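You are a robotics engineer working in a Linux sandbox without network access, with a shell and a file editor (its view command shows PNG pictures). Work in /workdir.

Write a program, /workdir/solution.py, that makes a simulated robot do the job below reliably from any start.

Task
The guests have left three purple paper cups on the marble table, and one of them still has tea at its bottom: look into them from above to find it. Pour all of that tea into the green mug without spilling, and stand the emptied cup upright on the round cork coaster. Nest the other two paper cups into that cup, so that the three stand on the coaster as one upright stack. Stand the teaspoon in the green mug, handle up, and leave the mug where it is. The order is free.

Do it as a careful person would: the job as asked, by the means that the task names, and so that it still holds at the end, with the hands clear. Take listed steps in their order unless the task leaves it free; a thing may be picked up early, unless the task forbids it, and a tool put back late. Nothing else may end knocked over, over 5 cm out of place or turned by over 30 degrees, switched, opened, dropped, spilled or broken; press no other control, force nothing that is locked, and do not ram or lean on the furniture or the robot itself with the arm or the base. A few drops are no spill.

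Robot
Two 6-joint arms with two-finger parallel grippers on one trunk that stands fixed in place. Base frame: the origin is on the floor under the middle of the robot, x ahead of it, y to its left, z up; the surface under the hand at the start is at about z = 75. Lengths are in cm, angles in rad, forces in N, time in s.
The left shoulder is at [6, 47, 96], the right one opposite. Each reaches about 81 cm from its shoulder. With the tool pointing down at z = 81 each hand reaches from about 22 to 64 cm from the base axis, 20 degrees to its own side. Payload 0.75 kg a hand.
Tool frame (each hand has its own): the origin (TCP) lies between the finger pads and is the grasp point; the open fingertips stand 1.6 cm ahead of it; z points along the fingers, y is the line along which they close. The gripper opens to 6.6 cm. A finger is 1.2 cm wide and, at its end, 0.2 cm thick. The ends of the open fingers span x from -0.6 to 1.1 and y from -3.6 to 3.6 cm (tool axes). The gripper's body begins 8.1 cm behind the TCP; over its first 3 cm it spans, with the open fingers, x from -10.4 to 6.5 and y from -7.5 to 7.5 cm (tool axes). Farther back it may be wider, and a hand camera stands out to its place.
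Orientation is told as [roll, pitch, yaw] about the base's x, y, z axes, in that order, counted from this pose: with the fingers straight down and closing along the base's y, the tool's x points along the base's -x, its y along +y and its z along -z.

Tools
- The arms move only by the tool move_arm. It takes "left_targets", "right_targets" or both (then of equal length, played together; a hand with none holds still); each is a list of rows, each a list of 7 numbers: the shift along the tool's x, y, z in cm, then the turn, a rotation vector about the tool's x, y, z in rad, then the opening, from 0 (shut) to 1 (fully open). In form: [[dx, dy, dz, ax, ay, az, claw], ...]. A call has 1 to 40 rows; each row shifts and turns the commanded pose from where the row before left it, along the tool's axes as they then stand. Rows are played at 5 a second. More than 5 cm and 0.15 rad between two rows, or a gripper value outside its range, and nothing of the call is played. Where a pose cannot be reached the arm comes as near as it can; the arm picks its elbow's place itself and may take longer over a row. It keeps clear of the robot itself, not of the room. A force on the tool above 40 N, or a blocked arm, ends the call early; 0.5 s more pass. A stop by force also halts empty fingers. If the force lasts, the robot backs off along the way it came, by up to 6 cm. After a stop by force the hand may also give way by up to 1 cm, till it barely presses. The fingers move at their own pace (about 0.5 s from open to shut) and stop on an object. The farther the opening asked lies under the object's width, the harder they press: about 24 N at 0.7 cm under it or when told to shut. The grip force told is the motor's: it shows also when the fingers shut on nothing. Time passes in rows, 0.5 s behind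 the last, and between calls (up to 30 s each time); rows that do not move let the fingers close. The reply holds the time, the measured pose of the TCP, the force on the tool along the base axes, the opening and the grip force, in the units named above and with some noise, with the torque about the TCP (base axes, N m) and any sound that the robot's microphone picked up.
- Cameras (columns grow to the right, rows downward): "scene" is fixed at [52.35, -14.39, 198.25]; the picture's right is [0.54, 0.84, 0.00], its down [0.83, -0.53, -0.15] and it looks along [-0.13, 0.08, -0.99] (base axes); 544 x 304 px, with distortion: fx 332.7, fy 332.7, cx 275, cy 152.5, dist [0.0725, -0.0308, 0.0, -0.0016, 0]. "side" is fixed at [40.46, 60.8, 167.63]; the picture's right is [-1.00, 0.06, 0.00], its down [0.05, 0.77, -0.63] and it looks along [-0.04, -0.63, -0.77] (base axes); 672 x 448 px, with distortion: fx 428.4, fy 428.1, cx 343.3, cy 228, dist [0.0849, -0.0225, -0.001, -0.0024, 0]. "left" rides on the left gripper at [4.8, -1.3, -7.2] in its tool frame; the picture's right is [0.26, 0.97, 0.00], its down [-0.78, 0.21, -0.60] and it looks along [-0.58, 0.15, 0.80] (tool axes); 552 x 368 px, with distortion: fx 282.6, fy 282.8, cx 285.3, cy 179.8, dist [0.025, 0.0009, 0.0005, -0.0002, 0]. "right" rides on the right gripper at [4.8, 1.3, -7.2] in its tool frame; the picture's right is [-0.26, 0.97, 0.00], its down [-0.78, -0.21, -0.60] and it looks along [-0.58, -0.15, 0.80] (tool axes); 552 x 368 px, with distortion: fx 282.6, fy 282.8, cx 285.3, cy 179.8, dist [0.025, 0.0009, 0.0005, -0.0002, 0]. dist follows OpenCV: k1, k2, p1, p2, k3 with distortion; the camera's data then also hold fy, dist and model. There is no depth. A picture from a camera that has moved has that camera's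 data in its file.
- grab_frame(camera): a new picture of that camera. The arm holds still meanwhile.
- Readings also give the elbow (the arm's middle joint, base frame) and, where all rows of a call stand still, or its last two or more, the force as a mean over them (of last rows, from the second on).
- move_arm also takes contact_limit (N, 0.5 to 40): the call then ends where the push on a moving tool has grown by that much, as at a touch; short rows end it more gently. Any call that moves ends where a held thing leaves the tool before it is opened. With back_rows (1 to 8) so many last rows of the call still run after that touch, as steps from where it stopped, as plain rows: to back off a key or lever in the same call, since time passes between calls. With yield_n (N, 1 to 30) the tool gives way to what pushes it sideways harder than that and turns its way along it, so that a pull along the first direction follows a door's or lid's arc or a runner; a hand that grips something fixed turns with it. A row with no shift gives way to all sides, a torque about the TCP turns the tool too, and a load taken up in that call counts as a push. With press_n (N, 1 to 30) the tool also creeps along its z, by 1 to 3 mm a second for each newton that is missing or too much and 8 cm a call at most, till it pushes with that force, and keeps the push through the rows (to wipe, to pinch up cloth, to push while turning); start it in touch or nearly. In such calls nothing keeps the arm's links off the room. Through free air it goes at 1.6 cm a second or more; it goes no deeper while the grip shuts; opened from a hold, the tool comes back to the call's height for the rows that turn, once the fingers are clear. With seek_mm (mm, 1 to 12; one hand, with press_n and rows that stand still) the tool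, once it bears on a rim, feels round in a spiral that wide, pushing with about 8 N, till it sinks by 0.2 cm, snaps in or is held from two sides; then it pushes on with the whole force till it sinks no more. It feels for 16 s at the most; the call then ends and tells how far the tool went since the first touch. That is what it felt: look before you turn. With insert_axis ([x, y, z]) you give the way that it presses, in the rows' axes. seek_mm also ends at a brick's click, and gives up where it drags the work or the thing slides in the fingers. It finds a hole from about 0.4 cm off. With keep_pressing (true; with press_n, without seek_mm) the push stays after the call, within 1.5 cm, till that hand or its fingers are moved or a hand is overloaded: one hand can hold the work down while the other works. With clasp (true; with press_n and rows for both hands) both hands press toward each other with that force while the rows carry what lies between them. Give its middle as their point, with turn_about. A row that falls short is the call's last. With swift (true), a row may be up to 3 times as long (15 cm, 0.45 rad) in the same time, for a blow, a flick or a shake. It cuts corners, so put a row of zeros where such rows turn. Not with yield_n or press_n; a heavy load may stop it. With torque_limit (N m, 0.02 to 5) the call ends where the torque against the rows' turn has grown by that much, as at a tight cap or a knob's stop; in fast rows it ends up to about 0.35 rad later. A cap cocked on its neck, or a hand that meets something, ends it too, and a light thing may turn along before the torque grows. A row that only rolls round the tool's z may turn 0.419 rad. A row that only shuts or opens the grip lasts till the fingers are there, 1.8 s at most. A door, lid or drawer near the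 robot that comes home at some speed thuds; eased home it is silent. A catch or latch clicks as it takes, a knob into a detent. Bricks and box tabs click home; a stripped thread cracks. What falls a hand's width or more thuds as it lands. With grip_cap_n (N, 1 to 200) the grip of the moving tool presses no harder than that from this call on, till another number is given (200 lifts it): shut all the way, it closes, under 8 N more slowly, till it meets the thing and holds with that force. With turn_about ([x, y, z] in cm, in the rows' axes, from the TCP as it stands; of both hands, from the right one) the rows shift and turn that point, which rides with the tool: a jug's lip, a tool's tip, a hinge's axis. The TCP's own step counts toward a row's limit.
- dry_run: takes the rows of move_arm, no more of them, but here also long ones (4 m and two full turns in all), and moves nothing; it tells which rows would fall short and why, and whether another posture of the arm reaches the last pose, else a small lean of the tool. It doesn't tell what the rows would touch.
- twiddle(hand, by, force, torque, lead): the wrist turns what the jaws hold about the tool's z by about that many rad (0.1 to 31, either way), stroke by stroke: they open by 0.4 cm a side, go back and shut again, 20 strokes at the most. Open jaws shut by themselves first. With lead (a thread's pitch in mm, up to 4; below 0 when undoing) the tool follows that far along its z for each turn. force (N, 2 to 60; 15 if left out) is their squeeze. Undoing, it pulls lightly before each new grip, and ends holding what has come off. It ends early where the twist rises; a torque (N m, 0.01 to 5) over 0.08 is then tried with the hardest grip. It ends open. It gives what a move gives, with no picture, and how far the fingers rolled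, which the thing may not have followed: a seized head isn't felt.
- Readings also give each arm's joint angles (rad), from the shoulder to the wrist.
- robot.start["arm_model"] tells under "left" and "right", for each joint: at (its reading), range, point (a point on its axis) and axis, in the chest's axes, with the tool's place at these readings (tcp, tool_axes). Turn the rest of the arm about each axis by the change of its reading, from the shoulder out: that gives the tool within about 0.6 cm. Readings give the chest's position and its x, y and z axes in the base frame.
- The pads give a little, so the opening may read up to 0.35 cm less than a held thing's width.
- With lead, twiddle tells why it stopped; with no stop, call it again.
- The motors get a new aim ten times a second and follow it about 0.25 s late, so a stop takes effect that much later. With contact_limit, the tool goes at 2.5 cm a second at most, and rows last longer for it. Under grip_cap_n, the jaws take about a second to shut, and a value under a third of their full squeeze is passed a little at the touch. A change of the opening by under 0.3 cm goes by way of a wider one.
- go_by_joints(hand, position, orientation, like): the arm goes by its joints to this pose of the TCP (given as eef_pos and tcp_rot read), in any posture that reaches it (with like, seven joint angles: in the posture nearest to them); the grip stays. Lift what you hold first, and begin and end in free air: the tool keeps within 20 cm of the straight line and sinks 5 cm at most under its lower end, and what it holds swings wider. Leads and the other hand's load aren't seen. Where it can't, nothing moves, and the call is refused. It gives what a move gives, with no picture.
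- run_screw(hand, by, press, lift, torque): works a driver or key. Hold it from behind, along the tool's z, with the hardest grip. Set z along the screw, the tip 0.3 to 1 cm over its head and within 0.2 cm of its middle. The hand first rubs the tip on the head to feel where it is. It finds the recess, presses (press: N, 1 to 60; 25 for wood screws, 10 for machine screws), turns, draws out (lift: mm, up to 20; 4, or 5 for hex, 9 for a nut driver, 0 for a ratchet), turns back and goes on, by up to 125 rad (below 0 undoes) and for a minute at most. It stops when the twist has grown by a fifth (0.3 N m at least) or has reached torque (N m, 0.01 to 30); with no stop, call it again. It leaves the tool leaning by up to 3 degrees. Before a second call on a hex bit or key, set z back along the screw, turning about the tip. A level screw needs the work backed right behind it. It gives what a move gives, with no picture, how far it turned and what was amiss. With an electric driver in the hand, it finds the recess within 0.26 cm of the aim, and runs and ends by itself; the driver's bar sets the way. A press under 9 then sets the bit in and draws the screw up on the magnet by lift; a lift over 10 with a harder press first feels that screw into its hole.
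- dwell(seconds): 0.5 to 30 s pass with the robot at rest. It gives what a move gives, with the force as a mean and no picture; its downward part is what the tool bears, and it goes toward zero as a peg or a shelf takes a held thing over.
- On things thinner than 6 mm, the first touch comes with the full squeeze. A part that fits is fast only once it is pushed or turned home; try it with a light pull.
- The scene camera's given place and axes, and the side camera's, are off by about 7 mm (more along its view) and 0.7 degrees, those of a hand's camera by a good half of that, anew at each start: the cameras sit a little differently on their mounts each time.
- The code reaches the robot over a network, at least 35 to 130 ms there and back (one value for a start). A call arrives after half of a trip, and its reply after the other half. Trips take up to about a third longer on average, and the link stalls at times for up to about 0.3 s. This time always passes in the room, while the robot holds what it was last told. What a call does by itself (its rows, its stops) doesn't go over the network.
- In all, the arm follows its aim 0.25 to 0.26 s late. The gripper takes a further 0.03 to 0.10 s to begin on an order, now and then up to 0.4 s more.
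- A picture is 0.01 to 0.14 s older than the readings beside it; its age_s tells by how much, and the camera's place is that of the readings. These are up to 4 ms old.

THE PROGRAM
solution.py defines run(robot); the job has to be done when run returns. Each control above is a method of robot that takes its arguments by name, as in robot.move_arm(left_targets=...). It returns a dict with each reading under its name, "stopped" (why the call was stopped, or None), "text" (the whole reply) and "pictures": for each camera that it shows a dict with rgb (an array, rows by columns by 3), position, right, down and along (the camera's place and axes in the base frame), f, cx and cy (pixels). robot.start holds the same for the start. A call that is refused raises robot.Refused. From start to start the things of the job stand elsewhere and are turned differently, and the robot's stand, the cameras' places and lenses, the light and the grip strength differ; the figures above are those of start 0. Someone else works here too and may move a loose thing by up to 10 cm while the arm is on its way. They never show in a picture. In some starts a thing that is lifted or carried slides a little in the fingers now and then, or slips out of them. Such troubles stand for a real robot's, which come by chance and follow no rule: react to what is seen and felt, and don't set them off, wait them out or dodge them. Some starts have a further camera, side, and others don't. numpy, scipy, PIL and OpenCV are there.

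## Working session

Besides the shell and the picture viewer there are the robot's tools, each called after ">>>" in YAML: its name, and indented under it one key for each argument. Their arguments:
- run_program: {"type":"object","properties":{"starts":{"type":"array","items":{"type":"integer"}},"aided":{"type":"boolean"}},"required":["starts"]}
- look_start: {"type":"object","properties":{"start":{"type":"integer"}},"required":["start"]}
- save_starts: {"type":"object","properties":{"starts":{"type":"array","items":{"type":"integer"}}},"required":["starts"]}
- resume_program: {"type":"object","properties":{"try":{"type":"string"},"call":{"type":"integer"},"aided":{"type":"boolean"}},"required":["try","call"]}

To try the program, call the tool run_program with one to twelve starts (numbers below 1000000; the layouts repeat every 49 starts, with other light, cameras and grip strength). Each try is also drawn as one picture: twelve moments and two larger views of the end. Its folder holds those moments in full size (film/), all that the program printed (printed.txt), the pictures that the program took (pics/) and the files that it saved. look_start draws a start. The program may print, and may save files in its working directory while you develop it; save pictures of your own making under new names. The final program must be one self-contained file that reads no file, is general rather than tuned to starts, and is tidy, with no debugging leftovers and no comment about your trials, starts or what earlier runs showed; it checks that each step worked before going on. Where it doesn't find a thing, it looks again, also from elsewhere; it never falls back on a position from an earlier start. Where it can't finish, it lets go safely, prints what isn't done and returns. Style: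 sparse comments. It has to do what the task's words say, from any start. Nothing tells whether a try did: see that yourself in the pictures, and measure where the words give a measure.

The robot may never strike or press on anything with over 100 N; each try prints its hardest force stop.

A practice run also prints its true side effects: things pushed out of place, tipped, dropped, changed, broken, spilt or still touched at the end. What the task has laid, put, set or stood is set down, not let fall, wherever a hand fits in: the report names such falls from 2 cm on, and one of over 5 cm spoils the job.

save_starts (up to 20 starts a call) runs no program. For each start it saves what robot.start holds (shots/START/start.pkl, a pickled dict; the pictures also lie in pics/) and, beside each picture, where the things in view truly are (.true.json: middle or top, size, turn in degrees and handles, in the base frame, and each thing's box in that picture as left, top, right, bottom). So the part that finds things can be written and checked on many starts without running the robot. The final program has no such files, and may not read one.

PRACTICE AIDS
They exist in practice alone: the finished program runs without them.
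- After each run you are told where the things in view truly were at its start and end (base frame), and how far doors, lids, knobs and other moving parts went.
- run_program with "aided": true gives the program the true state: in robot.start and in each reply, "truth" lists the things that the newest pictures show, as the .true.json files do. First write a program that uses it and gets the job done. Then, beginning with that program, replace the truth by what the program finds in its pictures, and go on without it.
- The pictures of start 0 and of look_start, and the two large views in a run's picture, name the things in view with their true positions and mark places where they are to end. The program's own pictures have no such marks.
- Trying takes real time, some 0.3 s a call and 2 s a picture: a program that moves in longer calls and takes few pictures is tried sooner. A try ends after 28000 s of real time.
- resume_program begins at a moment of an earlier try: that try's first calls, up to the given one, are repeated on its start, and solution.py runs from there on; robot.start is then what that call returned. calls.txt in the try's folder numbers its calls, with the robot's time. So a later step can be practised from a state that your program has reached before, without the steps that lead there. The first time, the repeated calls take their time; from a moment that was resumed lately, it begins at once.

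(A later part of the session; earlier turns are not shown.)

```bash
cd /workdir && ls && wc -l src/*.py dev/*.py && cat build.sh && cat src/1_geometry.py src/2_vision.py
```

```text
build.sh
dev
mont.py
old
pics
runs
shots
solution.py
src
start0
v
  174 src/1_geometry.py
  245 src/2_vision.py
   62 src/3_spoon.py
  123 src/4_survey.py
  225 src/5_motion.py
  252 src/6_scene.py
  310 src/7_job.py
   40 dev/base0.py
   62 dev/calfit.py
   44 dev/calmodel.py
   71 dev/fake.py
   17 dev/kin0.py
   34 dev/rv.py
   25 dev/t_hand.py
   16 dev/t_scene.py
   20 dev/t_spoon.py
   21 dev/t_stripe.py
   90 dev/trace.py
   30 dev/vis0.py
 1861 total
#!/bin/bash
cd /workdir; cat src/[0-9]*.py > solution.py
[ "$1" = final ] || cat dev/trace.py >> solution.py
python3 -c "import solution" && wc -l solution.py; date
"""Pour the tea into the mug, nest the paper cups on the coaster, stand the spoon in the mug.

Lengths are in cm, angles in rad and poses are 4x4 matrices. The arms and the cameras are
calibrated against each other on the round edges of the cups, the mug and the coaster.
"""
from collections import namedtuple
from copy import copy
from itertools import product

import cv2
import numpy as np
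from scipy.ndimage import map_coordinates, maximum_filter1d
from scipy.spatial import Delaunay
from scipy.spatial.transform import Rotation

X, Y, Z = 0, 1, 2
UP = np.array([0.0, 0.0, 1.0])
TABLE = 75.0
WORK_AREA = np.array([[20.0, -68.0], [80.0, 72.0]])
PLATFORM_FRONT, PLATFORM_TOP = 19.7, 83.5

Ring = namedtuple("Ring", "radius bead height")
RINGS = {"cup": Ring(4.46, 0.19, 15.31), "mug": Ring(3.74, 0.1, 9.4), "coaster": Ring(4.8, 0.27, 0.33)}
CUP_HEIGHT, CUP_FOOT, CUP_TAPER, BAND_HEIGHT = 15.5, 2.88, 0.1, 13.04
MUG_HEIGHT, MUG_RADIUS, MUG_HANDLE_REACH = 9.5, 3.9, 7.7
COASTER_HEIGHT = 0.6

SIDE = {"left": -1, "right": 1}
UPPER_ARM, ELBOW_OFFSET, FOREARM, WRIST_TO_TCP = 30.0, 6.0, 30.0, 19.97
JOINT_MIN = np.array([-1.9, -1.3, 0.45, -2.9, 0.25, -2.93])
JOINT_MAX = np.array([1.9, 1.15, 2.7, 2.9, 2.08, 2.93])
FULL_OPENING, FINGERTIP, PAD_MIDDLE = 6.6, 1.6, 0.25


class Setback(Exception):
    """A step did not work out; it may be tried again after a fresh look."""


# ---------------------------------------------------------------- geometry

def turn(axis, angle):
    angle = np.asarray(angle, float)
    i, j = (axis + 1) % 3, (axis + 2) % 3
    pose = np.zeros(angle.shape + (4, 4)) + np.eye(4)
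    pose[..., i, i] = pose[..., j, j] = np.cos(angle)
    pose[..., j, i] = np.sin(angle)
    pose[..., i, j] = -pose[..., j, i]
    return pose


def vector(*parts):
    return np.stack(np.broadcast_arrays(*parts), -1).astype(float)


def at(point):
    pose = np.zeros(np.shape(point)[:-1] + (4, 4)) + np.eye(4)
    pose[..., :3, 3] = point
    return pose


def shift(x, y, z):
    return at(vector(x, y, z))


def nudge(step):
    """Poses from shifts and rotation vectors."""
    pose = at(step[..., :3])
    turns = Rotation.from_rotvec(np.array(step[..., 3:]).reshape(-1, 3))
    pose[..., :3, :3] = turns.as_matrix().reshape(step.shape[:-1] + (3, 3))
    return pose


def rotation_vector(pose):
    turns = Rotation.from_matrix(np.array(pose[..., :3, :3]).reshape(-1, 3, 3))
    return turns.as_rotvec().reshape(pose.shape[:-2] + (3,))


def heading_of(pose):
    """The part of a pose's turn that is about the upright."""
    return np.arctan2(pose[Y, X] - pose[X, Y], pose[X, X] + pose[Y, Y])


def raised(pose, height):
    return shift(0, 0, height) @ pose


def origin(pose):
    return pose[..., :3, 3]


def apply(pose, points):
    return points @ np.swapaxes(pose[..., :3, :3], -1, -2) + pose[..., None, :3, 3]


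def inverse(pose):
    return np.linalg.inv(pose)


def length(v):
    return np.linalg.norm(v, axis=-1)


def unit(v):
    return v / (length(v)[..., None] + 1e-9)


def around(count):
    return np.arange(count) * 2 * np.pi / count


def circle(radius, z, count=16):
    return vector(radius * np.cos(around(count)), radius * np.sin(around(count)), z)


def grid(*axes):
    return np.stack(np.meshgrid(*axes, indexing="ij"), -1).reshape(-1, len(axes)).astype(float)


def span(reach, step):
    count = int(reach / step)
    return np.arange(-count, count + 1) * step


def cheapest(costs, most=None):
    """Indices of the finite costs, lowest first."""
    return np.argsort(costs)[:np.isfinite(costs).sum()][:most]


def cup_radius(z):
    return CUP_FOOT + CUP_TAPER * z


def cup_grip(hand, lean, depth):
    """The cup's pose in the tool's axes when its wall is pinched; it hangs where the hand's camera sees it."""
    wall = shift(0.1 - cup_radius(CUP_HEIGHT), 0, CUP_HEIGHT) @ turn(Y, -CUP_TAPER) @ shift(0, 0, -depth)
    return inverse(wall @ turn(Z, SIDE[hand] * np.pi / 2) @ turn(Y, np.pi - lean) @ shift(-PAD_MIDDLE, 0, 0))


def cup_distance(pose, other):
    """How far two cup poses lie apart, whatever their turns about their own axes."""
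    axis = grid([0], [0], [0, CUP_HEIGHT])
    return length(apply(pose, axis) - apply(other, axis)).mean(-1)


def shoulder(hand):
    return np.array([6.0, -47.0 * SIDE[hand], 96.0])


def links(hand, q):
    """Poses of the upper arm, the forearm and the tool."""
    s = SIDE[hand]
    upper = at(shoulder(hand)) @ turn(Z, s * q[..., 0]) @ turn(Y, q[..., 1])
    fore = upper @ shift(ELBOW_OFFSET, 0, UPPER_ARM) @ turn(Y, q[..., 2])
    wrist = turn(Z, s * q[..., 3]) @ turn(Y, q[..., 4]) @ turn(Z, s * q[..., 5])
    return upper, fore, fore @ shift(0, 0, FOREARM) @ wrist @ shift(0, 0, WRIST_TO_TCP)


def tool_pose(hand, q):
    return links(hand, q)[2]


def joints_for(hand, pose):
    """Joint angles for tool poses; beyond reach the elbow comes out under its limit."""
    s = SIDE[hand]
    wrist = origin(pose) - WRIST_TO_TCP * pose[..., :3, Z] - shoulder(hand)
    upper, skew = np.hypot(ELBOW_OFFSET, UPPER_ARM), np.arctan2(ELBOW_OFFSET, UPPER_ARM)
    heading = np.arctan2(wrist[..., Y], wrist[..., X])
    bend = np.arccos(np.clip((length(wrist) ** 2 - upper ** 2 - FOREARM ** 2) / (2 * upper * FOREARM), -1, 1))
    pitch = (np.arctan2(length(wrist[..., :2]), wrist[..., Z])
             - np.arctan2(FOREARM * np.sin(bend), upper + FOREARM * np.cos(bend)))
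    rest = turn(Y, -pitch - bend) @ turn(Z, -heading) @ pose
    return vector(s * heading, pitch - skew, bend + skew, s * np.arctan2(rest[..., 1, 2], rest[..., 0, 2]),
                  np.arccos(np.clip(rest[..., 2, 2], -1, 1)), s * np.arctan2(rest[..., 2, 1], -rest[..., 2, 0]))


# ---------------------------------------------------------------- vision

Fit = namedtuple("Fit", "pose covariance seen support")
Line = namedtuple("Line", "points normals channel taps weights bloom")
EDGE_BLOOM = 0.22
CHANNELS = {
    "light": lambda r, g, b: (r + g) / 2,
    "warm": lambda r, g, b: 200 * (r - b) / (r + b + 30),
    "purple": lambda r, g, b: 450 * (r + b - 2 * g) / (r + g + b + 60),
    "green": lambda r, g, b: 200 * (g - np.maximum(r, b)) / (g + 30),
    "tea": lambda r, g, b: 200 * (r - np.maximum(g, b)) / (r + 12),
}


def camera_pose(picture):
    u, _, vt = np.linalg.svd(np.array([picture["right"], picture["down"], picture["along"]], float).T)
    pose = at(np.asarray(picture["position"], float))
    pose[:3, :3] = u @ vt
    return pose


def sample(image, pixels):
    return map_coordinates(image, [pixels[..., 1], pixels[..., 0]], order=1, mode="nearest")


class View:
    """A picture, where it was taken from, and which parts of it are known to be blocked."""

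    def __init__(self, camera, picture):
        self.camera = camera
        self.rgb = np.asarray(picture["rgb"], np.float32)
        self.told_pose = self.pose = camera_pose(picture)
        self.focal = np.array([picture["f"], picture.get("fy", picture["f"])], float)
        self.centre = np.array([picture["cx"], picture["cy"]], float)
        self.distortion = picture.get("dist", np.zeros(5))
        self.blocked = np.zeros(self.rgb.shape[:2], np.uint8)
        self.channels = {}

    @property
    def eye(self):
        return origin(self.pose)

    def channel(self, name, blur=0.7):
        key = name, round(blur, 1)
        if key not in self.channels:
            self.channels[key] = CHANNELS[name](*cv2.split(cv2.GaussianBlur(self.rgb, (0, 0), key[1])))
        return self.channels[key]

    def depth(self, points):
        return (points - self.eye) @ self.pose[:3, Z]

    def pixels_per_cm(self, points):
        return self.focal[0] / np.maximum(self.depth(points), 5.0)

    def project(self, points):
        local = (points - self.eye) @ self.pose[:3, :3]
        x, y = (local[..., i] / np.maximum(local[..., Z], 0.3) for i in (X, Y))
        k1, k2, p1, p2, k3 = self.distortion
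        r2 = np.minimum(x * x + y * y, 2.0)
        gain = 1 + r2 * (k1 + r2 * (k2 + r2 * k3)) + 2 * (p1 * y + p2 * x) * (r2 < 2)
        return vector(x * gain + p2 * r2, y * gain + p1 * r2) * self.focal + self.centre

    def shows(self, points):
        u, v = np.moveaxis(np.rint(self.project(points)).astype(int), -1, 0)
        rows, columns = self.blocked.shape
        inside = (u > 2) & (u < columns - 3) & (v > 2) & (v < rows - 3) & (self.depth(points) > 1)
        return inside & (self.blocked[v * inside, u * inside] == 0)

    def block(self, corners):
        corners = corners[self.depth(corners) > 0.3]
        if len(corners) > 2:
            cv2.fillConvexPoly(self.blocked, cv2.convexHull(np.rint(self.project(corners)).astype(np.int32)), 1)

    def block_balls(self, centres, radii):
        for centre, radius in zip(centres, radii):
            self.block(centre + circle(radius, 0, 8) @ self.pose[:3, :3].T)

    def without(self, bodies):
        """The same view with these bodies blocked too."""
        view = copy(self)
        view.blocked = self.blocked.copy()
        for corners in bodies:
            view.block(corners)
        return view

    def values(self, name, points, blur=0.7):
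        return sample(self.channel(name, blur), self.project(points[self.shows(points)]))


def ring_edge(view, kind, poses, count):
    """The outer edge of a round thing's ring, at poses of its foot."""
    ring = RINGS[kind]
    eye = apply(inverse(poses), view.eye[None])
    points = circle(ring.radius, ring.height, count)
    out = unit(np.cross(points - eye, np.cross(UP, circle(1, 0, count)))) * np.sign(eye[..., 2:] - ring.height)
    normals = unit((out @ np.swapaxes(poses[..., :3, :3], -1, -2) @ view.pose[:3, :3])[..., :2])
    return Line(apply(poses, points + ring.bead * out), normals, "warm" if kind == "coaster" else "light",
                np.ones(normals.shape) * [-1, 1], np.array([1, -1]), EDGE_BLOOM)


def gold_band(view, poses, count):
    """The middle of the double stripe round a cup, where it faces the camera."""
    eye = apply(inverse(poses), view.eye[None])
    under_rim = cup_radius(BAND_HEIGHT) + 0.25 * np.maximum(eye[..., Z] - BAND_HEIGHT, 0)
    half = np.arccos(np.minimum(under_rim / length(eye[..., :2]), 0.99))
    angle = np.arctan2(eye[..., Y], eye[..., X]) + half * np.linspace(-0.75, 0.75, count)
    points, above, beside = (apply(poses, vector(cup_radius(z) * np.cos(a), cup_radius(z) * np.sin(a), z))
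                             for a, z in ((angle, BAND_HEIGHT), (angle, BAND_HEIGHT + 0.19), (angle + 0.01, BAND_HEIGHT)))
    normals = unit(view.project(beside) - view.project(points))[..., ::-1] * [1, -1]
    stripe = ((view.project(above) - view.project(points)) * normals).sum(-1, keepdims=True)
    return Line(points, normals, "warm", stripe * [-3, -1, 1, 3], np.array([-0.5, 0.5, 0.5, -0.5]), 0.0)


def line_levels(view, line, width, blur):
    pixels = view.project(line.points)[..., None, :] + line.normals[..., None, :] * line.taps[..., None] * width
    return sample(view.channel(line.channel, blur), pixels)


def score_poses(view, kind, poses):
    count = 24
    edge = ring_edge(view, kind, poses, count)
    blur = float(np.clip(np.round(0.25 * np.median(view.pixels_per_cm(edge.points))), 0.8, 6))
    shown = view.shows(edge.points)
    contrast = np.clip(line_levels(view, edge, 1.3 * blur, blur) @ edge.weights, -25, 25) * shown
    return contrast.sum(-1) / np.sqrt(count * np.maximum(shown.sum(-1), count / 3))


def trace_line(view, line, reach):
    """How far each point misses the picture's line, how it moves with the probes, and how plain the line is."""
    pixels, normal, scale = view.project(line.points), line.normals[0], view.pixels_per_cm(line.points[0])
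    offsets = np.maximum(reach * scale, 2.0)[:, None] * np.linspace(-1, 1, 33)
    across = offsets[:, :, None, None] + line.taps[0][:, None, :, None]
    image = view.channel(line.channel, 0.7 if scale.mean() < 12 else 1.2)
    levels = sample(image, pixels[0][:, None, None] + normal[:, None, None] * across)
    response = levels @ line.weights
    peaks = np.where(response == maximum_filter1d(response, 5), response, 0)
    best = np.argmax(peaks / (np.abs(levels[..., -1]) + 30) * (1 - 0.3 * np.linspace(-1, 1, 33) ** 2), 1)[:, None]
    miss, strength = (np.take_along_axis(a, best, 1)[:, 0] for a in (offsets - line.bloom, response))
    return miss, ((pixels[1:] - pixels[0]) * normal).sum(-1).T, strength, scale, view.shows(line.points[0])


def refine(view, kind, pose, slack, pinch=None):
    """Pull an outline onto the picture. The slack is about its ring's centre, or about a held cup's pinch."""
    pivot = shift(0, 0, RINGS[kind].height) if pinch is None else at(pinch)
    probes = np.vstack([np.zeros(6), np.diag([0.01] * 3 + [0.001] * 3)])
    prior = np.diag(1 / np.square(slack))
    step = np.zeros(6)
    for reach in (0.8, 0.6, 0.4, 0.3, 0.2, 0.2) if pinch is None else (0.4, 0.3, 0.2, 0.2, 0.15):
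        poses = pose @ pivot @ nudge(step + probes) @ inverse(pivot)
        lines = [ring_edge(view, kind, poses, 96)] + ([] if pinch is None else [gold_band(view, poses, 16)])
        miss, motion, strength, scale, shown = map(np.concatenate, zip(*(trace_line(view, line, reach) for line in lines)))
        jacobian, usable, tolerance = motion / probes.sum(0), shown & (strength > 6), np.maximum(0.8, 0.08 * scale)
        change = np.zeros(6)
        for _ in range(5):
            weight = usable / (1 + ((miss - jacobian @ change) / (3 * reach * tolerance)) ** 2)
            information = jacobian.T * weight @ jacobian + prior
            change = np.linalg.solve(information, jacobian.T @ (weight * miss) - prior @ step)
        step = step + change
    agreeing = usable & (np.abs(miss - jacobian @ change) < tolerance)
    parts = [np.s_[:96], np.s_[96:]][:len(lines)]
    return Fit(pose @ pivot @ nudge(step) @ inverse(pivot), np.linalg.inv(information), shown[:96].mean(),
               np.mean([agreeing[part].sum() / max(shown[part].sum(), 6) for part in parts]))


def looks_like(view, kind, pose):
    ring = RINGS[kind]

    def level(name, points, share=50):
        values = view.values(name, apply(pose, points))
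        return np.percentile(values, share) if len(values) > 5 else np.nan

    inside = np.vstack([circle(f * ring.radius, ring.height, 32) for f in (0.6, 0.75, 0.9)])
    if kind == "coaster":
        return level("warm", inside, 25) > 40 and level("light", inside, 15) > 45
    rim = circle(ring.radius - 0.1, ring.height, 48)
    if not (level("warm", rim) < 35 and level("light", rim, 70) > 65 and level("light", inside, 25) < 225):
        return False
    if kind == "mug":
        body = np.vstack([circle(r, z, 96) for r, z in ((4, 2), (4, 5), (5, 8), (6, 8))])
        return level("green", body, 98.5) > 25
    return True


def find_ring(view, kind, foot, reach, rise=0.0, avoid=(), most=1):
    """Fits of upright things with their foot within `reach` sideways and `rise` in height of a point."""
    across = span(reach, 0.45 if reach < 20 else 0.7)
    feet = foot + grid(across, across, span(rise, 1.2))
    feet = feet[length(feet[:, :2] - foot[:2]) <= reach]
    feet = feet[((feet[:, :2] > WORK_AREA[0] - rise) & (feet[:, :2] < WORK_AREA[1] + rise)).all(1)]
    for other in avoid:
        feet = feet[length(feet[:, :2] - other[:2]) > 6]
    feet = feet[view.shows(feet[:, None] + circle(RINGS[kind].radius, RINGS[kind].height, 12)).mean(1) > 0.25]
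    if not len(feet):
        return []
    scores = score_poses(view, kind, at(feet))
    slack = (3, 3, 3, 0.15, 0.15, 1e-3) if view.camera in SIDE else (3, 3, 3, 0.03, 0.03, 1e-3)
    fits = []
    for _ in range(2 * most + (2 if reach < 20 else 8)):
        best = np.argmax(scores)
        if scores[best] < 6 or len(fits) == most:
            break
        fit = refine(view, kind, at(feet[best]), slack)
        found = origin(fit.pose)
        height_doubt = rise + 0.8 + 4e-4 * length(found - view.eye) * abs(view.eye[Z] - found[Z])
        good = (fit.seen > 0.3 and fit.support > 0.85 - 0.2 * fit.seen and abs(found[Z] - foot[Z]) < height_doubt
                and fit.pose[Z, Z] > 0.97 and looks_like(view, kind, fit.pose))
        if good:
            fits.append(fit)
        scores[length(feet[:, :2] - feet[best, :2]) < (7 if good else 1.5)] = 0
    return fits


def held_cup_scores(view, poses, blur):
    """How plainly the rim and the band both show, at each pose."""
    score = 1.0
    for line, width in ((ring_edge(view, "cup", poses, 48), 1.3 * blur), (gold_band(view, poses, 12), 1.0)):
        levels = line_levels(view, line, width, blur)
        contrast = np.clip(levels @ line.weights / (np.abs(levels[..., -1]) + 30), 0, 3)
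        shown = view.shows(line.points)
        score = score * (np.sqrt(contrast) * shown).sum(-1) / np.maximum(shown.sum(-1), 7)
    return score


def find_held_cup(view, tool):
    """The pose in the tool's axes of the cup between the fingers, or None if there is none."""
    lean, depth, sideways = grid(np.arange(-0.3, 0.95, 0.04), np.arange(-1.0, 2.6, 0.12), [-0.2, 0, 0.2]).T
    grips = cup_grip(view.camera, lean, depth) @ shift(0, sideways, 0)
    fits = [refine(view, "cup", tool @ grip, (0.08, 0.15, 0.4, 0.06, 0.012, 1e-3), origin(inverse(grip)))
            for grip in grips[np.argsort(-held_cup_scores(view, tool @ grips, 2.0))[:4]]]
    fit = fits[np.argmax(held_cup_scores(view, np.array([fit.pose for fit in fits]), 1.2))]
    if fit.seen < 0.1 or fit.support < 0.7:
        return None
    pinch = origin(inverse(fit.pose) @ tool @ shift(PAD_MIDDLE, 0, 0))
    return inverse(tool) @ fit.pose @ turn(Z, np.arctan2(-pinch[Y], -pinch[X]))


def tea_share(view, foot, mouth):
    """The share of a vessel's floor, as far as it is seen through its mouth, that looks like tea."""
    floor = foot + np.vstack([circle(r, 1.5) for r in (0.7, 1.4, 2.1)])
    through = floor + (view.eye - floor) * ((mouth.height - 1.5) / (view.eye[Z] - floor[:, 2:]))
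    floor = floor[length(through[:, :2] - foot[:2]) < mouth.radius - 0.5]
    redness, light = view.values("tea", floor, 1.5), view.values("light", floor, 1.5)
    return np.mean((redness > 50) & (light < 90)) if len(redness) > 15 else None
```

```bash
cd /workdir && cat src/3_spoon.py src/4_survey.py src/5_motion.py
```

```text
Spoon = namedtuple("Spoon", "pose score")
SPOON_BOWL_AT, SPOON_BOWL = 4.7, np.array([2.3, 1.45, 1.0])
SPOON_POINTS = np.vstack([circle(1, 0, 8) * SPOON_BOWL + [SPOON_BOWL_AT, 0, 0], grid(np.arange(-7, 3, 2), [0], [0])])


class TableMap:
    """How far each spot of the table differs from the marble round it, averaged over views."""

    CELL = 0.2

    def __init__(self, views, low, high):
        self.low = low
        ys, xs = (np.arange(low[i], high[i], self.CELL) for i in (Y, X))
        self.cells = vector(xs[None], ys[:, None], TABLE + 0.8)
        dark, odd, total = np.zeros((3,) + self.cells.shape[:2], np.float32)
        for view in views:
            light = sample(view.channel("light", 0.5), view.project(self.cells))
            marble = cv2.medianBlur(light.astype(np.uint8), 35).astype(np.float32)
            change = (light - marble) / (marble + 15)
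            weight = view.shows(self.cells) * view.pixels_per_cm(self.cells)
            dark += weight * np.clip(-change, 0, 0.5)
            odd += weight * np.abs(np.clip(change, -0.5, 0.35))
            total += weight
        self.dark, self.odd = dark / (total + 1e-6), odd / (total + 1e-6)

    def dark_spots(self, count):
        blob = cv2.GaussianBlur(self.dark, (0, 0), 5) - cv2.GaussianBlur(self.dark, (0, 0), 10)
        peaks = blob == cv2.dilate(blob, np.ones((9, 9), np.uint8))
        return self.cells[peaks][np.argsort(-blob[peaks])[:count]]

    def spoon_scores(self, poses):
        def level(image, points):
            return sample(image, (apply(poses, points)[..., :2] - self.low) / self.CELL)

        along = np.r_[np.linspace(-6.7, 1.7, 12), -7.6, -8.2]
        ridge = level(self.odd, grid(along, [-1.1, -0.2, 0.2, 1.1], [0])).reshape(len(poses), -1, 4) @ [-.5, .5, .5, -.5]
        stretches = np.maximum(ridge[:, :12].reshape(-1, 3, 4).mean(2), 0)
        handle = np.sqrt(stretches).mean(1) ** 2 - 0.3 * np.maximum(ridge[:, 12:].mean(1), 0)
        inside, outside = (np.vstack([circle(f, 0, 10) for f in sizes]) * SPOON_BOWL + [SPOON_BOWL_AT, 0, 0]
                           for sizes in ((0.45, 0.85), (1.5,)))
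        bowl = ((level(self.odd, inside) + level(self.dark, inside)).mean(1) / 2
                - level(self.odd, outside).mean(1))
        return np.sqrt(np.maximum(handle, 0) * np.maximum(bowl, 0))

    def spoons(self):
        """Likely poses of the spoon, best first: x runs from the handle to the bowl."""
        def moves(reach, step, angles):
            x, y, angle = grid(span(reach, step), span(reach, step), angles).T
            return shift(x, y, 0) @ turn(Z, angle)

        coarse = moves(0.6, 0.6, around(120)) @ shift(-SPOON_BOWL_AT, 0, 0)
        fine = moves(0.75, 0.15, span(0.08, 0.02))
        found = []
        for spot in self.dark_spots(25):
            best = at(spot)
            for steps in (coarse, fine):
                scores = self.spoon_scores(best @ steps)
                best = best @ steps[np.argmax(scores)]
            found.append(Spoon(best, scores.max()))
        return sorted(found, key=lambda spoon: -spoon.score)


# ---------------------------------------------------------------- calibration

Sighting = namedtuple("Sighting", "joints mark seen whitening")


class Survey:
    """Joint offsets, camera mounts and ring positions that together explain all sightings best."""

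    def __init__(self, start):
        self.values, self.expected, self.doubt = np.zeros(0), np.zeros(0), np.zeros(0)
        self.covariance = np.zeros((0, 0))
        self.mounts, self.mount_error, self.joint_error, self.sightings = {}, {}, {}, {}
        for hand in SIDE:
            self.joint_error[hand] = self.add_unknowns(
                np.zeros(10), np.radians([1.6, 0.8, 0.9, 3.0, 2.2, 1.8, 0.4, 0.4, 0.5, 0.5]))
        for camera, picture in start["pictures"].items():
            self.mounts[camera] = camera_pose(picture)
            doubt = [0.6, 0.6, 1.0] + [0.01] * 3
            if camera in SIDE:
                self.mounts[camera] = inverse(read_pose(start, camera)) @ self.mounts[camera]
                doubt = [0.27] * 3 + [0.005] * 3
            self.mount_error[camera] = self.add_unknowns(np.zeros(6), doubt)
            self.sightings[camera] = []

    def add_unknowns(self, expected, doubt):
        old = len(self.values)
        self.values, self.expected = np.r_[self.values, expected], np.r_[self.expected, expected]
        self.doubt = np.r_[self.doubt, doubt]
        covariance = np.diag(self.doubt ** 2)
        covariance[:old, :old] = self.covariance
        self.covariance = covariance
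        return np.arange(old, len(self.values))

    def add_mark(self, point, doubt, height_doubt):
        return self.add_unknowns(point, [doubt, doubt, height_doubt])

    def joint_offsets(self, hand, q, values=None):
        """True joint angles less the read ones: a zero error and a sag under gravity."""
        error = (self.values if values is None else values)[..., self.joint_error[hand]]
        fore = q[..., 1] + q[..., 2]
        levers = vector(0, np.sin(q[..., 1]), np.sin(fore + q[..., 4] * np.cos(q[..., 3])) / 2,
                        np.sin(fore) * np.sin(q[..., 3]) * np.sin(q[..., 4]),
                        np.sin(fore) * np.cos(q[..., 3]) * np.cos(q[..., 4]) + np.cos(fore) * np.sin(q[..., 4]), 0)
        return error[..., :6] + levers * error[..., [6, 6, 7, 8, 9, 9]]

    def joints_of(self, view):
        if view.camera not in SIDE:
            return np.zeros(6)
        return joints_for(view.camera, view.told_pose @ inverse(self.mounts[view.camera]))

    def camera_at(self, camera, q, values):
        pose = self.mounts[camera] @ nudge(values[..., self.mount_error[camera]])
        return tool_pose(camera, q + self.joint_offsets(camera, q, values)) @ pose if camera in SIDE else pose

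    def correct(self, view):
        view.pose = self.camera_at(view.camera, self.joints_of(view), self.values)

    def predict(self, camera, q, marks):
        """Ring centres and the upright direction in the camera's axes, with their derivatives."""
        used = np.unique(np.r_[self.mount_error[camera], self.joint_error.get(camera, marks[0]), marks.ravel()])
        values = (self.values + 1e-5 * np.vstack([0 * self.values, np.eye(len(self.values))[used]]))
        poses = self.camera_at(camera, q, values[:, None])
        centres = np.einsum("...i,...ij->...j", values[:, marks] - origin(poses), poses[..., :3, :3])
        seen = np.concatenate(np.broadcast_arrays(centres, poses[..., Z, :3]), -1)
        jacobian = np.zeros(seen.shape[1:] + self.values.shape)
        jacobian[..., used] = np.moveaxis(seen[1:] - seen[0], 0, -1) / 1e-5
        return seen[0], jacobian

    def forecast(self, view, mark):
        seen, jacobian = self.predict(view.camera, self.joints_of(view)[None], mark[None])
        return seen[0, :3], jacobian[0, :3] @ self.covariance @ jacobian[0, :3].T

    @staticmethod
    def measurement(view, kind, fit):
        ring = inverse(view.pose) @ fit.pose @ shift(0, 0, RINGS[kind].height)
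        centre, distance = origin(ring), length(origin(ring))
        spread = np.zeros((6, 6))
        spread[:3, :3], spread[3:, 3], spread[3:, 4] = ring[:3, :3], -ring[:3, Y], ring[:3, X]
        across = 0.06 + 0.001 * distance if view.camera in SIDE else 0.1
        covariance = spread @ fit.covariance @ spread.T
        covariance += np.diag([across ** 2] * 3 + [0.02 ** 2 if view.camera in SIDE else 1] * 3)
        covariance[:3, :3] += np.outer(centre, centre) * (0.003 + 2.5e-4 * distance) ** 2
        return np.r_[centre, ring[:3, Z]], covariance

    def surprise(self, view, kind, fit, mark):
        """How many standard deviations a fit lies from its mark."""
        (expected, doubt), (seen, noise) = self.forecast(view, mark), self.measurement(view, kind, fit)
        miss = seen[:3] - expected
        return np.sqrt(miss @ np.linalg.solve(doubt + noise[:3, :3], miss))

    def add_sighting(self, view, kind, fit, mark):
        seen, covariance = self.measurement(view, kind, fit)
        whitening = np.linalg.inv(np.linalg.cholesky(covariance))
        self.sightings[view.camera].append(Sighting(self.joints_of(view), mark, seen, whitening))
        self.adjust(trusted=view.camera)
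        self.adjust()
        self.correct(view)

    def adjust(self, trusted=None):
        """One robust Gauss-Newton step; the newest sighting of the trusted camera gets full weight."""
        information = np.diag(self.doubt ** -2.0)
        pull = information @ (self.expected - self.values)
        for camera, sightings in self.sightings.items():
            if not sightings:
                continue
            q, marks, seen, whitening = map(np.array, zip(*sightings))
            predicted, jacobian = self.predict(camera, q, marks)
            miss = (whitening @ (seen - predicted)[..., None])[..., 0]
            weight = 1 / np.sqrt(1 + (miss ** 2).sum(1) / 16)
            if camera == trusted:
                weight[-1] = 1
            rows = (weight[:, None, None] * whitening @ jacobian).reshape(-1, len(self.values))
            information += rows.T @ rows
            pull += rows.T @ (weight[:, None] * miss).ravel()
        self.covariance = np.linalg.inv(information)
        self.values = self.values + self.covariance @ pull


def read_pose(reply, hand):
    roll, pitch, yaw = reply[hand + "_tcp_rot"]
    return at(np.array(reply[hand + "_eef_pos"])) @ turn(Z, yaw) @ turn(Y, pitch) @ turn(X, roll) @ turn(Y, np.pi)


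# ---------------------------------------------------------------- motion

Obstacle = namedtuple("Obstacle", "xy radius top")
HAND_BALLS = np.array([[x, y, -11.2, 3.3] for x in (-1.8, 3.3) for y in (-4.8, 0, 4.8)]
                      + [[-7.3, 0, -11.4, 3.6], [4.8, 0, -7.7, 2.6], [0, 0, -16, 3.8], [0, 0, -20, 4.0]])
FINGER_BALLS = np.array([[0.2, 0.1, 0.9, 0.8], [0, 0.6, -1.2, 1.3], [0, 1.2, -3.5, 2.0], [0, 1.6, -6, 2.8]])
FINGER_SHAPES = (np.vstack([grid([-0.9, 1.0], [-0.25, 0.5], [1.8]), grid([-1.9, 2.0], [-0.2, 2.3], [-3.5])]),
                 np.vstack([grid([-2.4, 1.9], [-0.2, 2.7], [-3.3]), grid([-2.4, 2.8], [-0.1, 2.6], [-4.6, -6.8])]))
JOINT_FRICTION = np.radians([0.08, 0.65, 0.28, 0.1, 0.15, 0.2])


def strain(q):
    """How awkward postures are: near a limit or singular; infinite where they cannot be taken."""
    room = np.minimum(q - JOINT_MIN, JOINT_MAX - q)
    cost = (np.maximum(1 - room / [0.3, 0.3, 0.5, 0.4, 0.4, 0.25], 0) ** 2).sum(-1)
    camera_to_forearm = 11.5 * np.sin(q[..., 4]) - 9 * np.cos(q[..., 4]) * np.cos(q[..., 5])
    return np.where((room > 0).all(-1) & ((q[..., 4] < 1.6) | (camera_to_forearm > 8.6)), cost, np.inf)


def path_strain(q):
    smooth = np.abs(np.diff(q, axis=-2)).max((-1, -2), initial=0) < 0.9
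    return np.where(smooth, strain(q).max(-1), np.inf)


def arm_balls(hand, q, opening):
    """Centres and radii of balls that cover an arm; the first eight are the fingers."""
    upper, fore, tool = links(hand, q)
    finger = FINGER_BALLS + [0, opening / 2, 0, 0]
    parts = ((tool, np.vstack([finger, finger * [1, -1, 1, 1], HAND_BALLS])),
             (fore, grid([0], [0], [0, 6, 12, 18, 24], [4.0])), (upper, grid([0], [0], [-8, 0, 10, 20, 30], [5.0])))
    return (np.concatenate([apply(pose, balls[:, :3]) for pose, balls in parts], -2),
            np.concatenate([balls[:, 3] for _, balls in parts]))


def gap(points, obstacles):
    """Distance of points from the robot's platform and from upright cylinders."""
    def to_corner(sideways, upwards):
        return np.where(np.minimum(sideways, upwards) > 0, np.hypot(sideways, upwards), np.maximum(sideways, upwards))

    distance = to_corner(points[..., X] - PLATFORM_FRONT, points[..., Z] - PLATFORM_TOP)
    for xy, radius, top in obstacles:
        sideways = np.hypot(points[..., X] - xy[X], points[..., Y] - xy[Y]) - radius
        distance = np.minimum(distance, to_corner(sideways, points[..., Z] - top))
    return distance


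def polyline(corners, steps):
    """Points along (..., corner, axis), `steps` for each leg."""
    share = np.arange(steps)[:, None] / steps
    legs = corners[..., :-1, None, :] + share * np.diff(corners, axis=-2)[..., None, :]
    return np.concatenate([legs.reshape(corners.shape[:-2] + (-1, corners.shape[-1])), corners[..., -1:, :]], -2)


def glide(start, goal, steps=12):
    share = np.linspace(0, 1, steps + 1)[:, None]
    poses = start @ nudge(share * np.r_[0, 0, 0, rotation_vector(inverse(start) @ goal)])
    poses[:, :3, 3] = origin(start) + share * (origin(goal) - origin(start))
    return poses


class Arm:
    """Moves one arm along paths of true joint angles, making up for its sag and friction."""

    def __init__(self, robot, readings, survey, hand):
        self.robot, self.readings, self.survey, self.hand = robot, readings, survey, hand
        self.commanded = read_pose(readings, hand)
        self.asked_opening = self.opening
        self.droop, self.heading = np.zeros(6), np.zeros(6)
        self.aim = self.read_joints
        self.load = None

    @property
    def read_joints(self):
        return joints_for(self.hand, read_pose(self.readings, self.hand))

    @property
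    def joints(self):
        q = self.read_joints
        return q + self.survey.joint_offsets(self.hand, q)

    @property
    def pose(self):
        return tool_pose(self.hand, self.joints)

    @property
    def opening(self):
        return self.readings[self.hand + "_opening"]

    def play(self, poses, openings):
        steps = inverse(np.concatenate([self.commanded[None], poses[:-1]])) @ poses
        claws = np.clip(np.broadcast_to(openings, len(poses)) / FULL_OPENING, 0, 1)
        rows = {self.hand + "_targets": np.c_[origin(steps), rotation_vector(steps), claws].tolist()}
        try:
            self.readings.update(self.robot.move_arm(**rows))
        except self.robot.Refused as refusal:
            raise Setback(f"a move was refused: {refusal}")
        self.commanded, self.asked_opening = poses[-1], claws[-1] * FULL_OPENING
        reached = read_pose(self.readings, self.hand)
        miss = inverse(self.commanded) @ reached
        short = "out of reach" in self.readings["text"] or length(origin(miss)) > 6 or length(rotation_vector(miss)) > 0.2
        if self.readings["stopped"] or short:
            self.commanded, self.aim = reached, self.read_joints
            self.droop, self.heading = np.zeros(6), np.zeros(6)
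            raise Setback(f"the {self.hand} arm stopped early: {self.readings['stopped'] or 'it fell short'}")

    def follow(self, path, speed=18.0, spin=0.6, opening=None):
        """Go along a path from the last aim on, easing in and out; speeds are in cm/s and rad/s."""
        if path is None:
            raise Setback(f"the {self.hand} arm finds no clear way")
        path = np.vstack([self.aim, path - self.survey.joint_offsets(self.hand, path)])
        poses = tool_pose(self.hand, path)
        steps = inverse(poses[:-1]) @ poses[1:]
        seconds = np.max([length(origin(steps)) / speed, length(rotation_vector(steps)) / spin,
                          np.abs(np.diff(path, axis=0)).max(1) / 0.9], 0)
        clock = np.r_[0, np.cumsum(5 * seconds + 1e-6)]
        calls = int(np.ceil(clock[-1] / 36))
        rows = int(np.ceil(clock[-1] / calls)) + 2
        pace = np.minimum(np.minimum(np.arange(rows), np.arange(rows)[::-1]) + 1, 3)
        for call in range(calls):
            times = (call + np.cumsum(pace) / pace.sum()) * clock[-1] / calls
            commands = []
            for q in np.array([np.interp(times, clock, joint) for joint in path.T]).T:
                self.heading = np.clip(self.heading + (q - self.aim) / 0.002, -1, 1)
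                self.aim = q
                commands.append(q - self.droop + JOINT_FRICTION * self.heading)
            self.play(tool_pose(self.hand, np.array(commands)), self.asked_opening if opening is None else opening)

    def settle(self, goal, within=0.2, point=(0, 0, 0)):
        """Correct the aim till a point that rides with the tool is where the goal pose has it."""
        probes = np.array([point, (0, 0, 0)], float)
        for _ in range(6):
            if length(apply(self.pose, probes) - apply(goal, probes)).max() < within:
                return
            self.droop = np.clip(self.droop + self.read_joints - self.aim, -0.06, 0.06)
            self.aim = self.read_joints
            self.follow(joints_for(self.hand, goal)[None], speed=4)

    def move_straight(self, goal, speed=6.0, spin=0.4, opening=None):
        start = tool_pose(self.hand, self.aim + self.survey.joint_offsets(self.hand, self.aim))
        path = joints_for(self.hand, glide(start, goal))
        if np.abs(np.diff(path, axis=0)).max() > 0.9 or (path < JOINT_MIN - 0.15).any() or (path > JOINT_MAX + 0.12).any():
            raise Setback(f"the {self.hand} arm cannot go straight to its goal")
        self.follow(path[1:], speed, spin, opening)

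    def set_opening(self, opening, rows=1):
        openings = np.r_[np.linspace(self.opening, opening, rows + 1)[1:], opening, opening]
        self.play(np.tile(self.commanded, (len(openings), 1, 1)), openings)


class Planner:
    """Finds paths on which one arm and its load keep clear of the obstacles and of the other arm."""

    def __init__(self, hand, load, opening, other, obstacles):
        self.hand, self.load, self.opening, self.obstacles = hand, load, opening, obstacles
        centres, radii = arm_balls(other.hand, other.joints, other.opening)
        self.other_centres, self.other_radii = centres[::2], radii[::2] + 3
        self.random = np.random.default_rng(0)

    def clearance(self, q):
        """The least gap in each posture."""
        centres, radii = arm_balls(self.hand, q, self.opening)
        least = (np.minimum(gap(centres, self.obstacles), centres[..., Z] - TABLE + 1.5) - radii)[..., :-5].min(-1)
        to_other = length(centres[..., ::2, None, :] - self.other_centres) - self.other_radii - radii[::2, None]
        to_own_base = length(centres[..., :18, :2] - shoulder(self.hand)[:2]) - radii[:18] - 9
        least = np.min([least, to_other.min((-1, -2)), to_own_base.min(-1)], 0)
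        if self.load is not None:
            points = apply(tool_pose(self.hand, q), self.load)
            least = np.minimum(least, np.minimum(gap(points, self.obstacles), points[..., Z] - TABLE + 1.5).min(-1))
        return least

    def cost(self, q, need=0.8):
        """Cost of paths shaped (path, step, joint); infinite where one is blocked or out of reach."""
        cost = path_strain(q)
        good = np.isfinite(cost)
        if good.any():
            room = self.clearance(q[good]).min(-1)
            cost[good] += np.where(room > need, np.maximum(1 - room / 4, 0) ** 2 * 2, np.inf)
        return cost

    def detours(self, start, goal, count, spread, lift):
        """Paths of three legs that stray more and more from the straight one."""
        offsets = (self.random.normal(size=(count, 2, len(start))) * spread + lift) * np.linspace(0, 1.5, count)[:, None, None]
        shares = np.sort(np.clip(self.random.uniform(-0.3, 1.3, (count, 2, 1)), 0, 1), axis=1)
        corners = np.zeros((count, 4, 1)) + [start, start, start, goal]
        corners[:, 1:3] += shares * (goal - start) + offsets
        return polyline(corners, 18)

    def first_clear(self, paths, effort):
        """The path of least effort that keeps its distance, except close to its ends; None if there is none."""
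        ends = np.minimum(self.clearance(paths[0, [0, -1]]), 3.5) - 0.4
        steps = length(np.diff(origin(tool_pose(self.hand, paths)), axis=1)) + 5 * length(np.diff(paths, axis=1))
        gone = np.c_[np.zeros(len(paths)), np.cumsum(steps, 1)]
        need = np.minimum(np.minimum(ends[0] + 0.15 * gone, ends[1] + 0.15 * (gone[:, -1:] - gone)), 2.6)
        order = cheapest(effort)
        for batch in np.array_split(order, len(order) // 20 + 1):
            clear = batch[(self.clearance(paths[batch]) > need[batch]).all(1)] if len(batch) else batch
            if len(clear):
                return paths[clear[0], 1:]
        return None

    def free_path(self, start, goal):
        """A path between postures."""
        paths = self.detours(start, goal, 400, [0.3, 0.3, 0.3, 0.4, 0.3, 0.3], [0, -0.4, -0.1, 0, 0, 0])
        inside = np.isfinite(strain(paths)) | (np.abs(paths - start).max(-1) < 0.3)
        effort = length(np.diff(paths, axis=1) * [2, 2, 2, 1, 1, 0.5]).sum(1)
        return self.first_clear(paths, np.where(inside.all(1), effort, np.inf))

    def steady_path(self, start, goal):
        """A path between tool poses on which the load tilts no more than at the path's ends."""
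        wrist = shift(0, 0, -WRIST_TO_TCP)
        start, goal = start @ wrist, goal @ wrist
        change = at(-origin(goal)) @ goal @ inverse(start) @ at(origin(start))
        yaw = heading_of(change)
        tilt = np.r_[0, 0, 0, rotation_vector(turn(Z, -yaw) @ change)]
        states = self.detours(np.r_[origin(start), 0, 0], np.r_[origin(goal), 1, 1], 900, [8, 8, 7, 0.3, 0.4], [0, 0, 7, 0, 0])
        yaws = np.where(np.arange(900) % 3, yaw, yaw - np.sign(yaw) * 2 * np.pi)[:, None] * states[..., 3]
        poses = (at(states[..., :3]) @ turn(Z, yaws) @ nudge(tilt * np.clip(states[..., 4:], 0, 1))
                 @ at(-origin(start)) @ start @ inverse(wrist))
        paths = joints_for(self.hand, poses)
        travel = length(np.diff(origin(poses), axis=1)) + 5 * np.abs(np.diff(yaws))
        sideways = length(np.diff(origin(poses)[..., :2], axis=1))
        height = np.maximum(poses[:, 1:, Z, 3] - poses[:, :1, Z, 3], 0) + 10 * length(tilt) * states[:, 1:, 4]
        eased = np.where(np.abs(paths - paths[:, :1]) < 0.05, np.clip(paths, JOINT_MIN + 0.01, JOINT_MAX - 0.01), paths)
        return self.first_clear(paths, (travel + 0.04 * sideways * height).sum(1) / 20 + path_strain(eased))
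```

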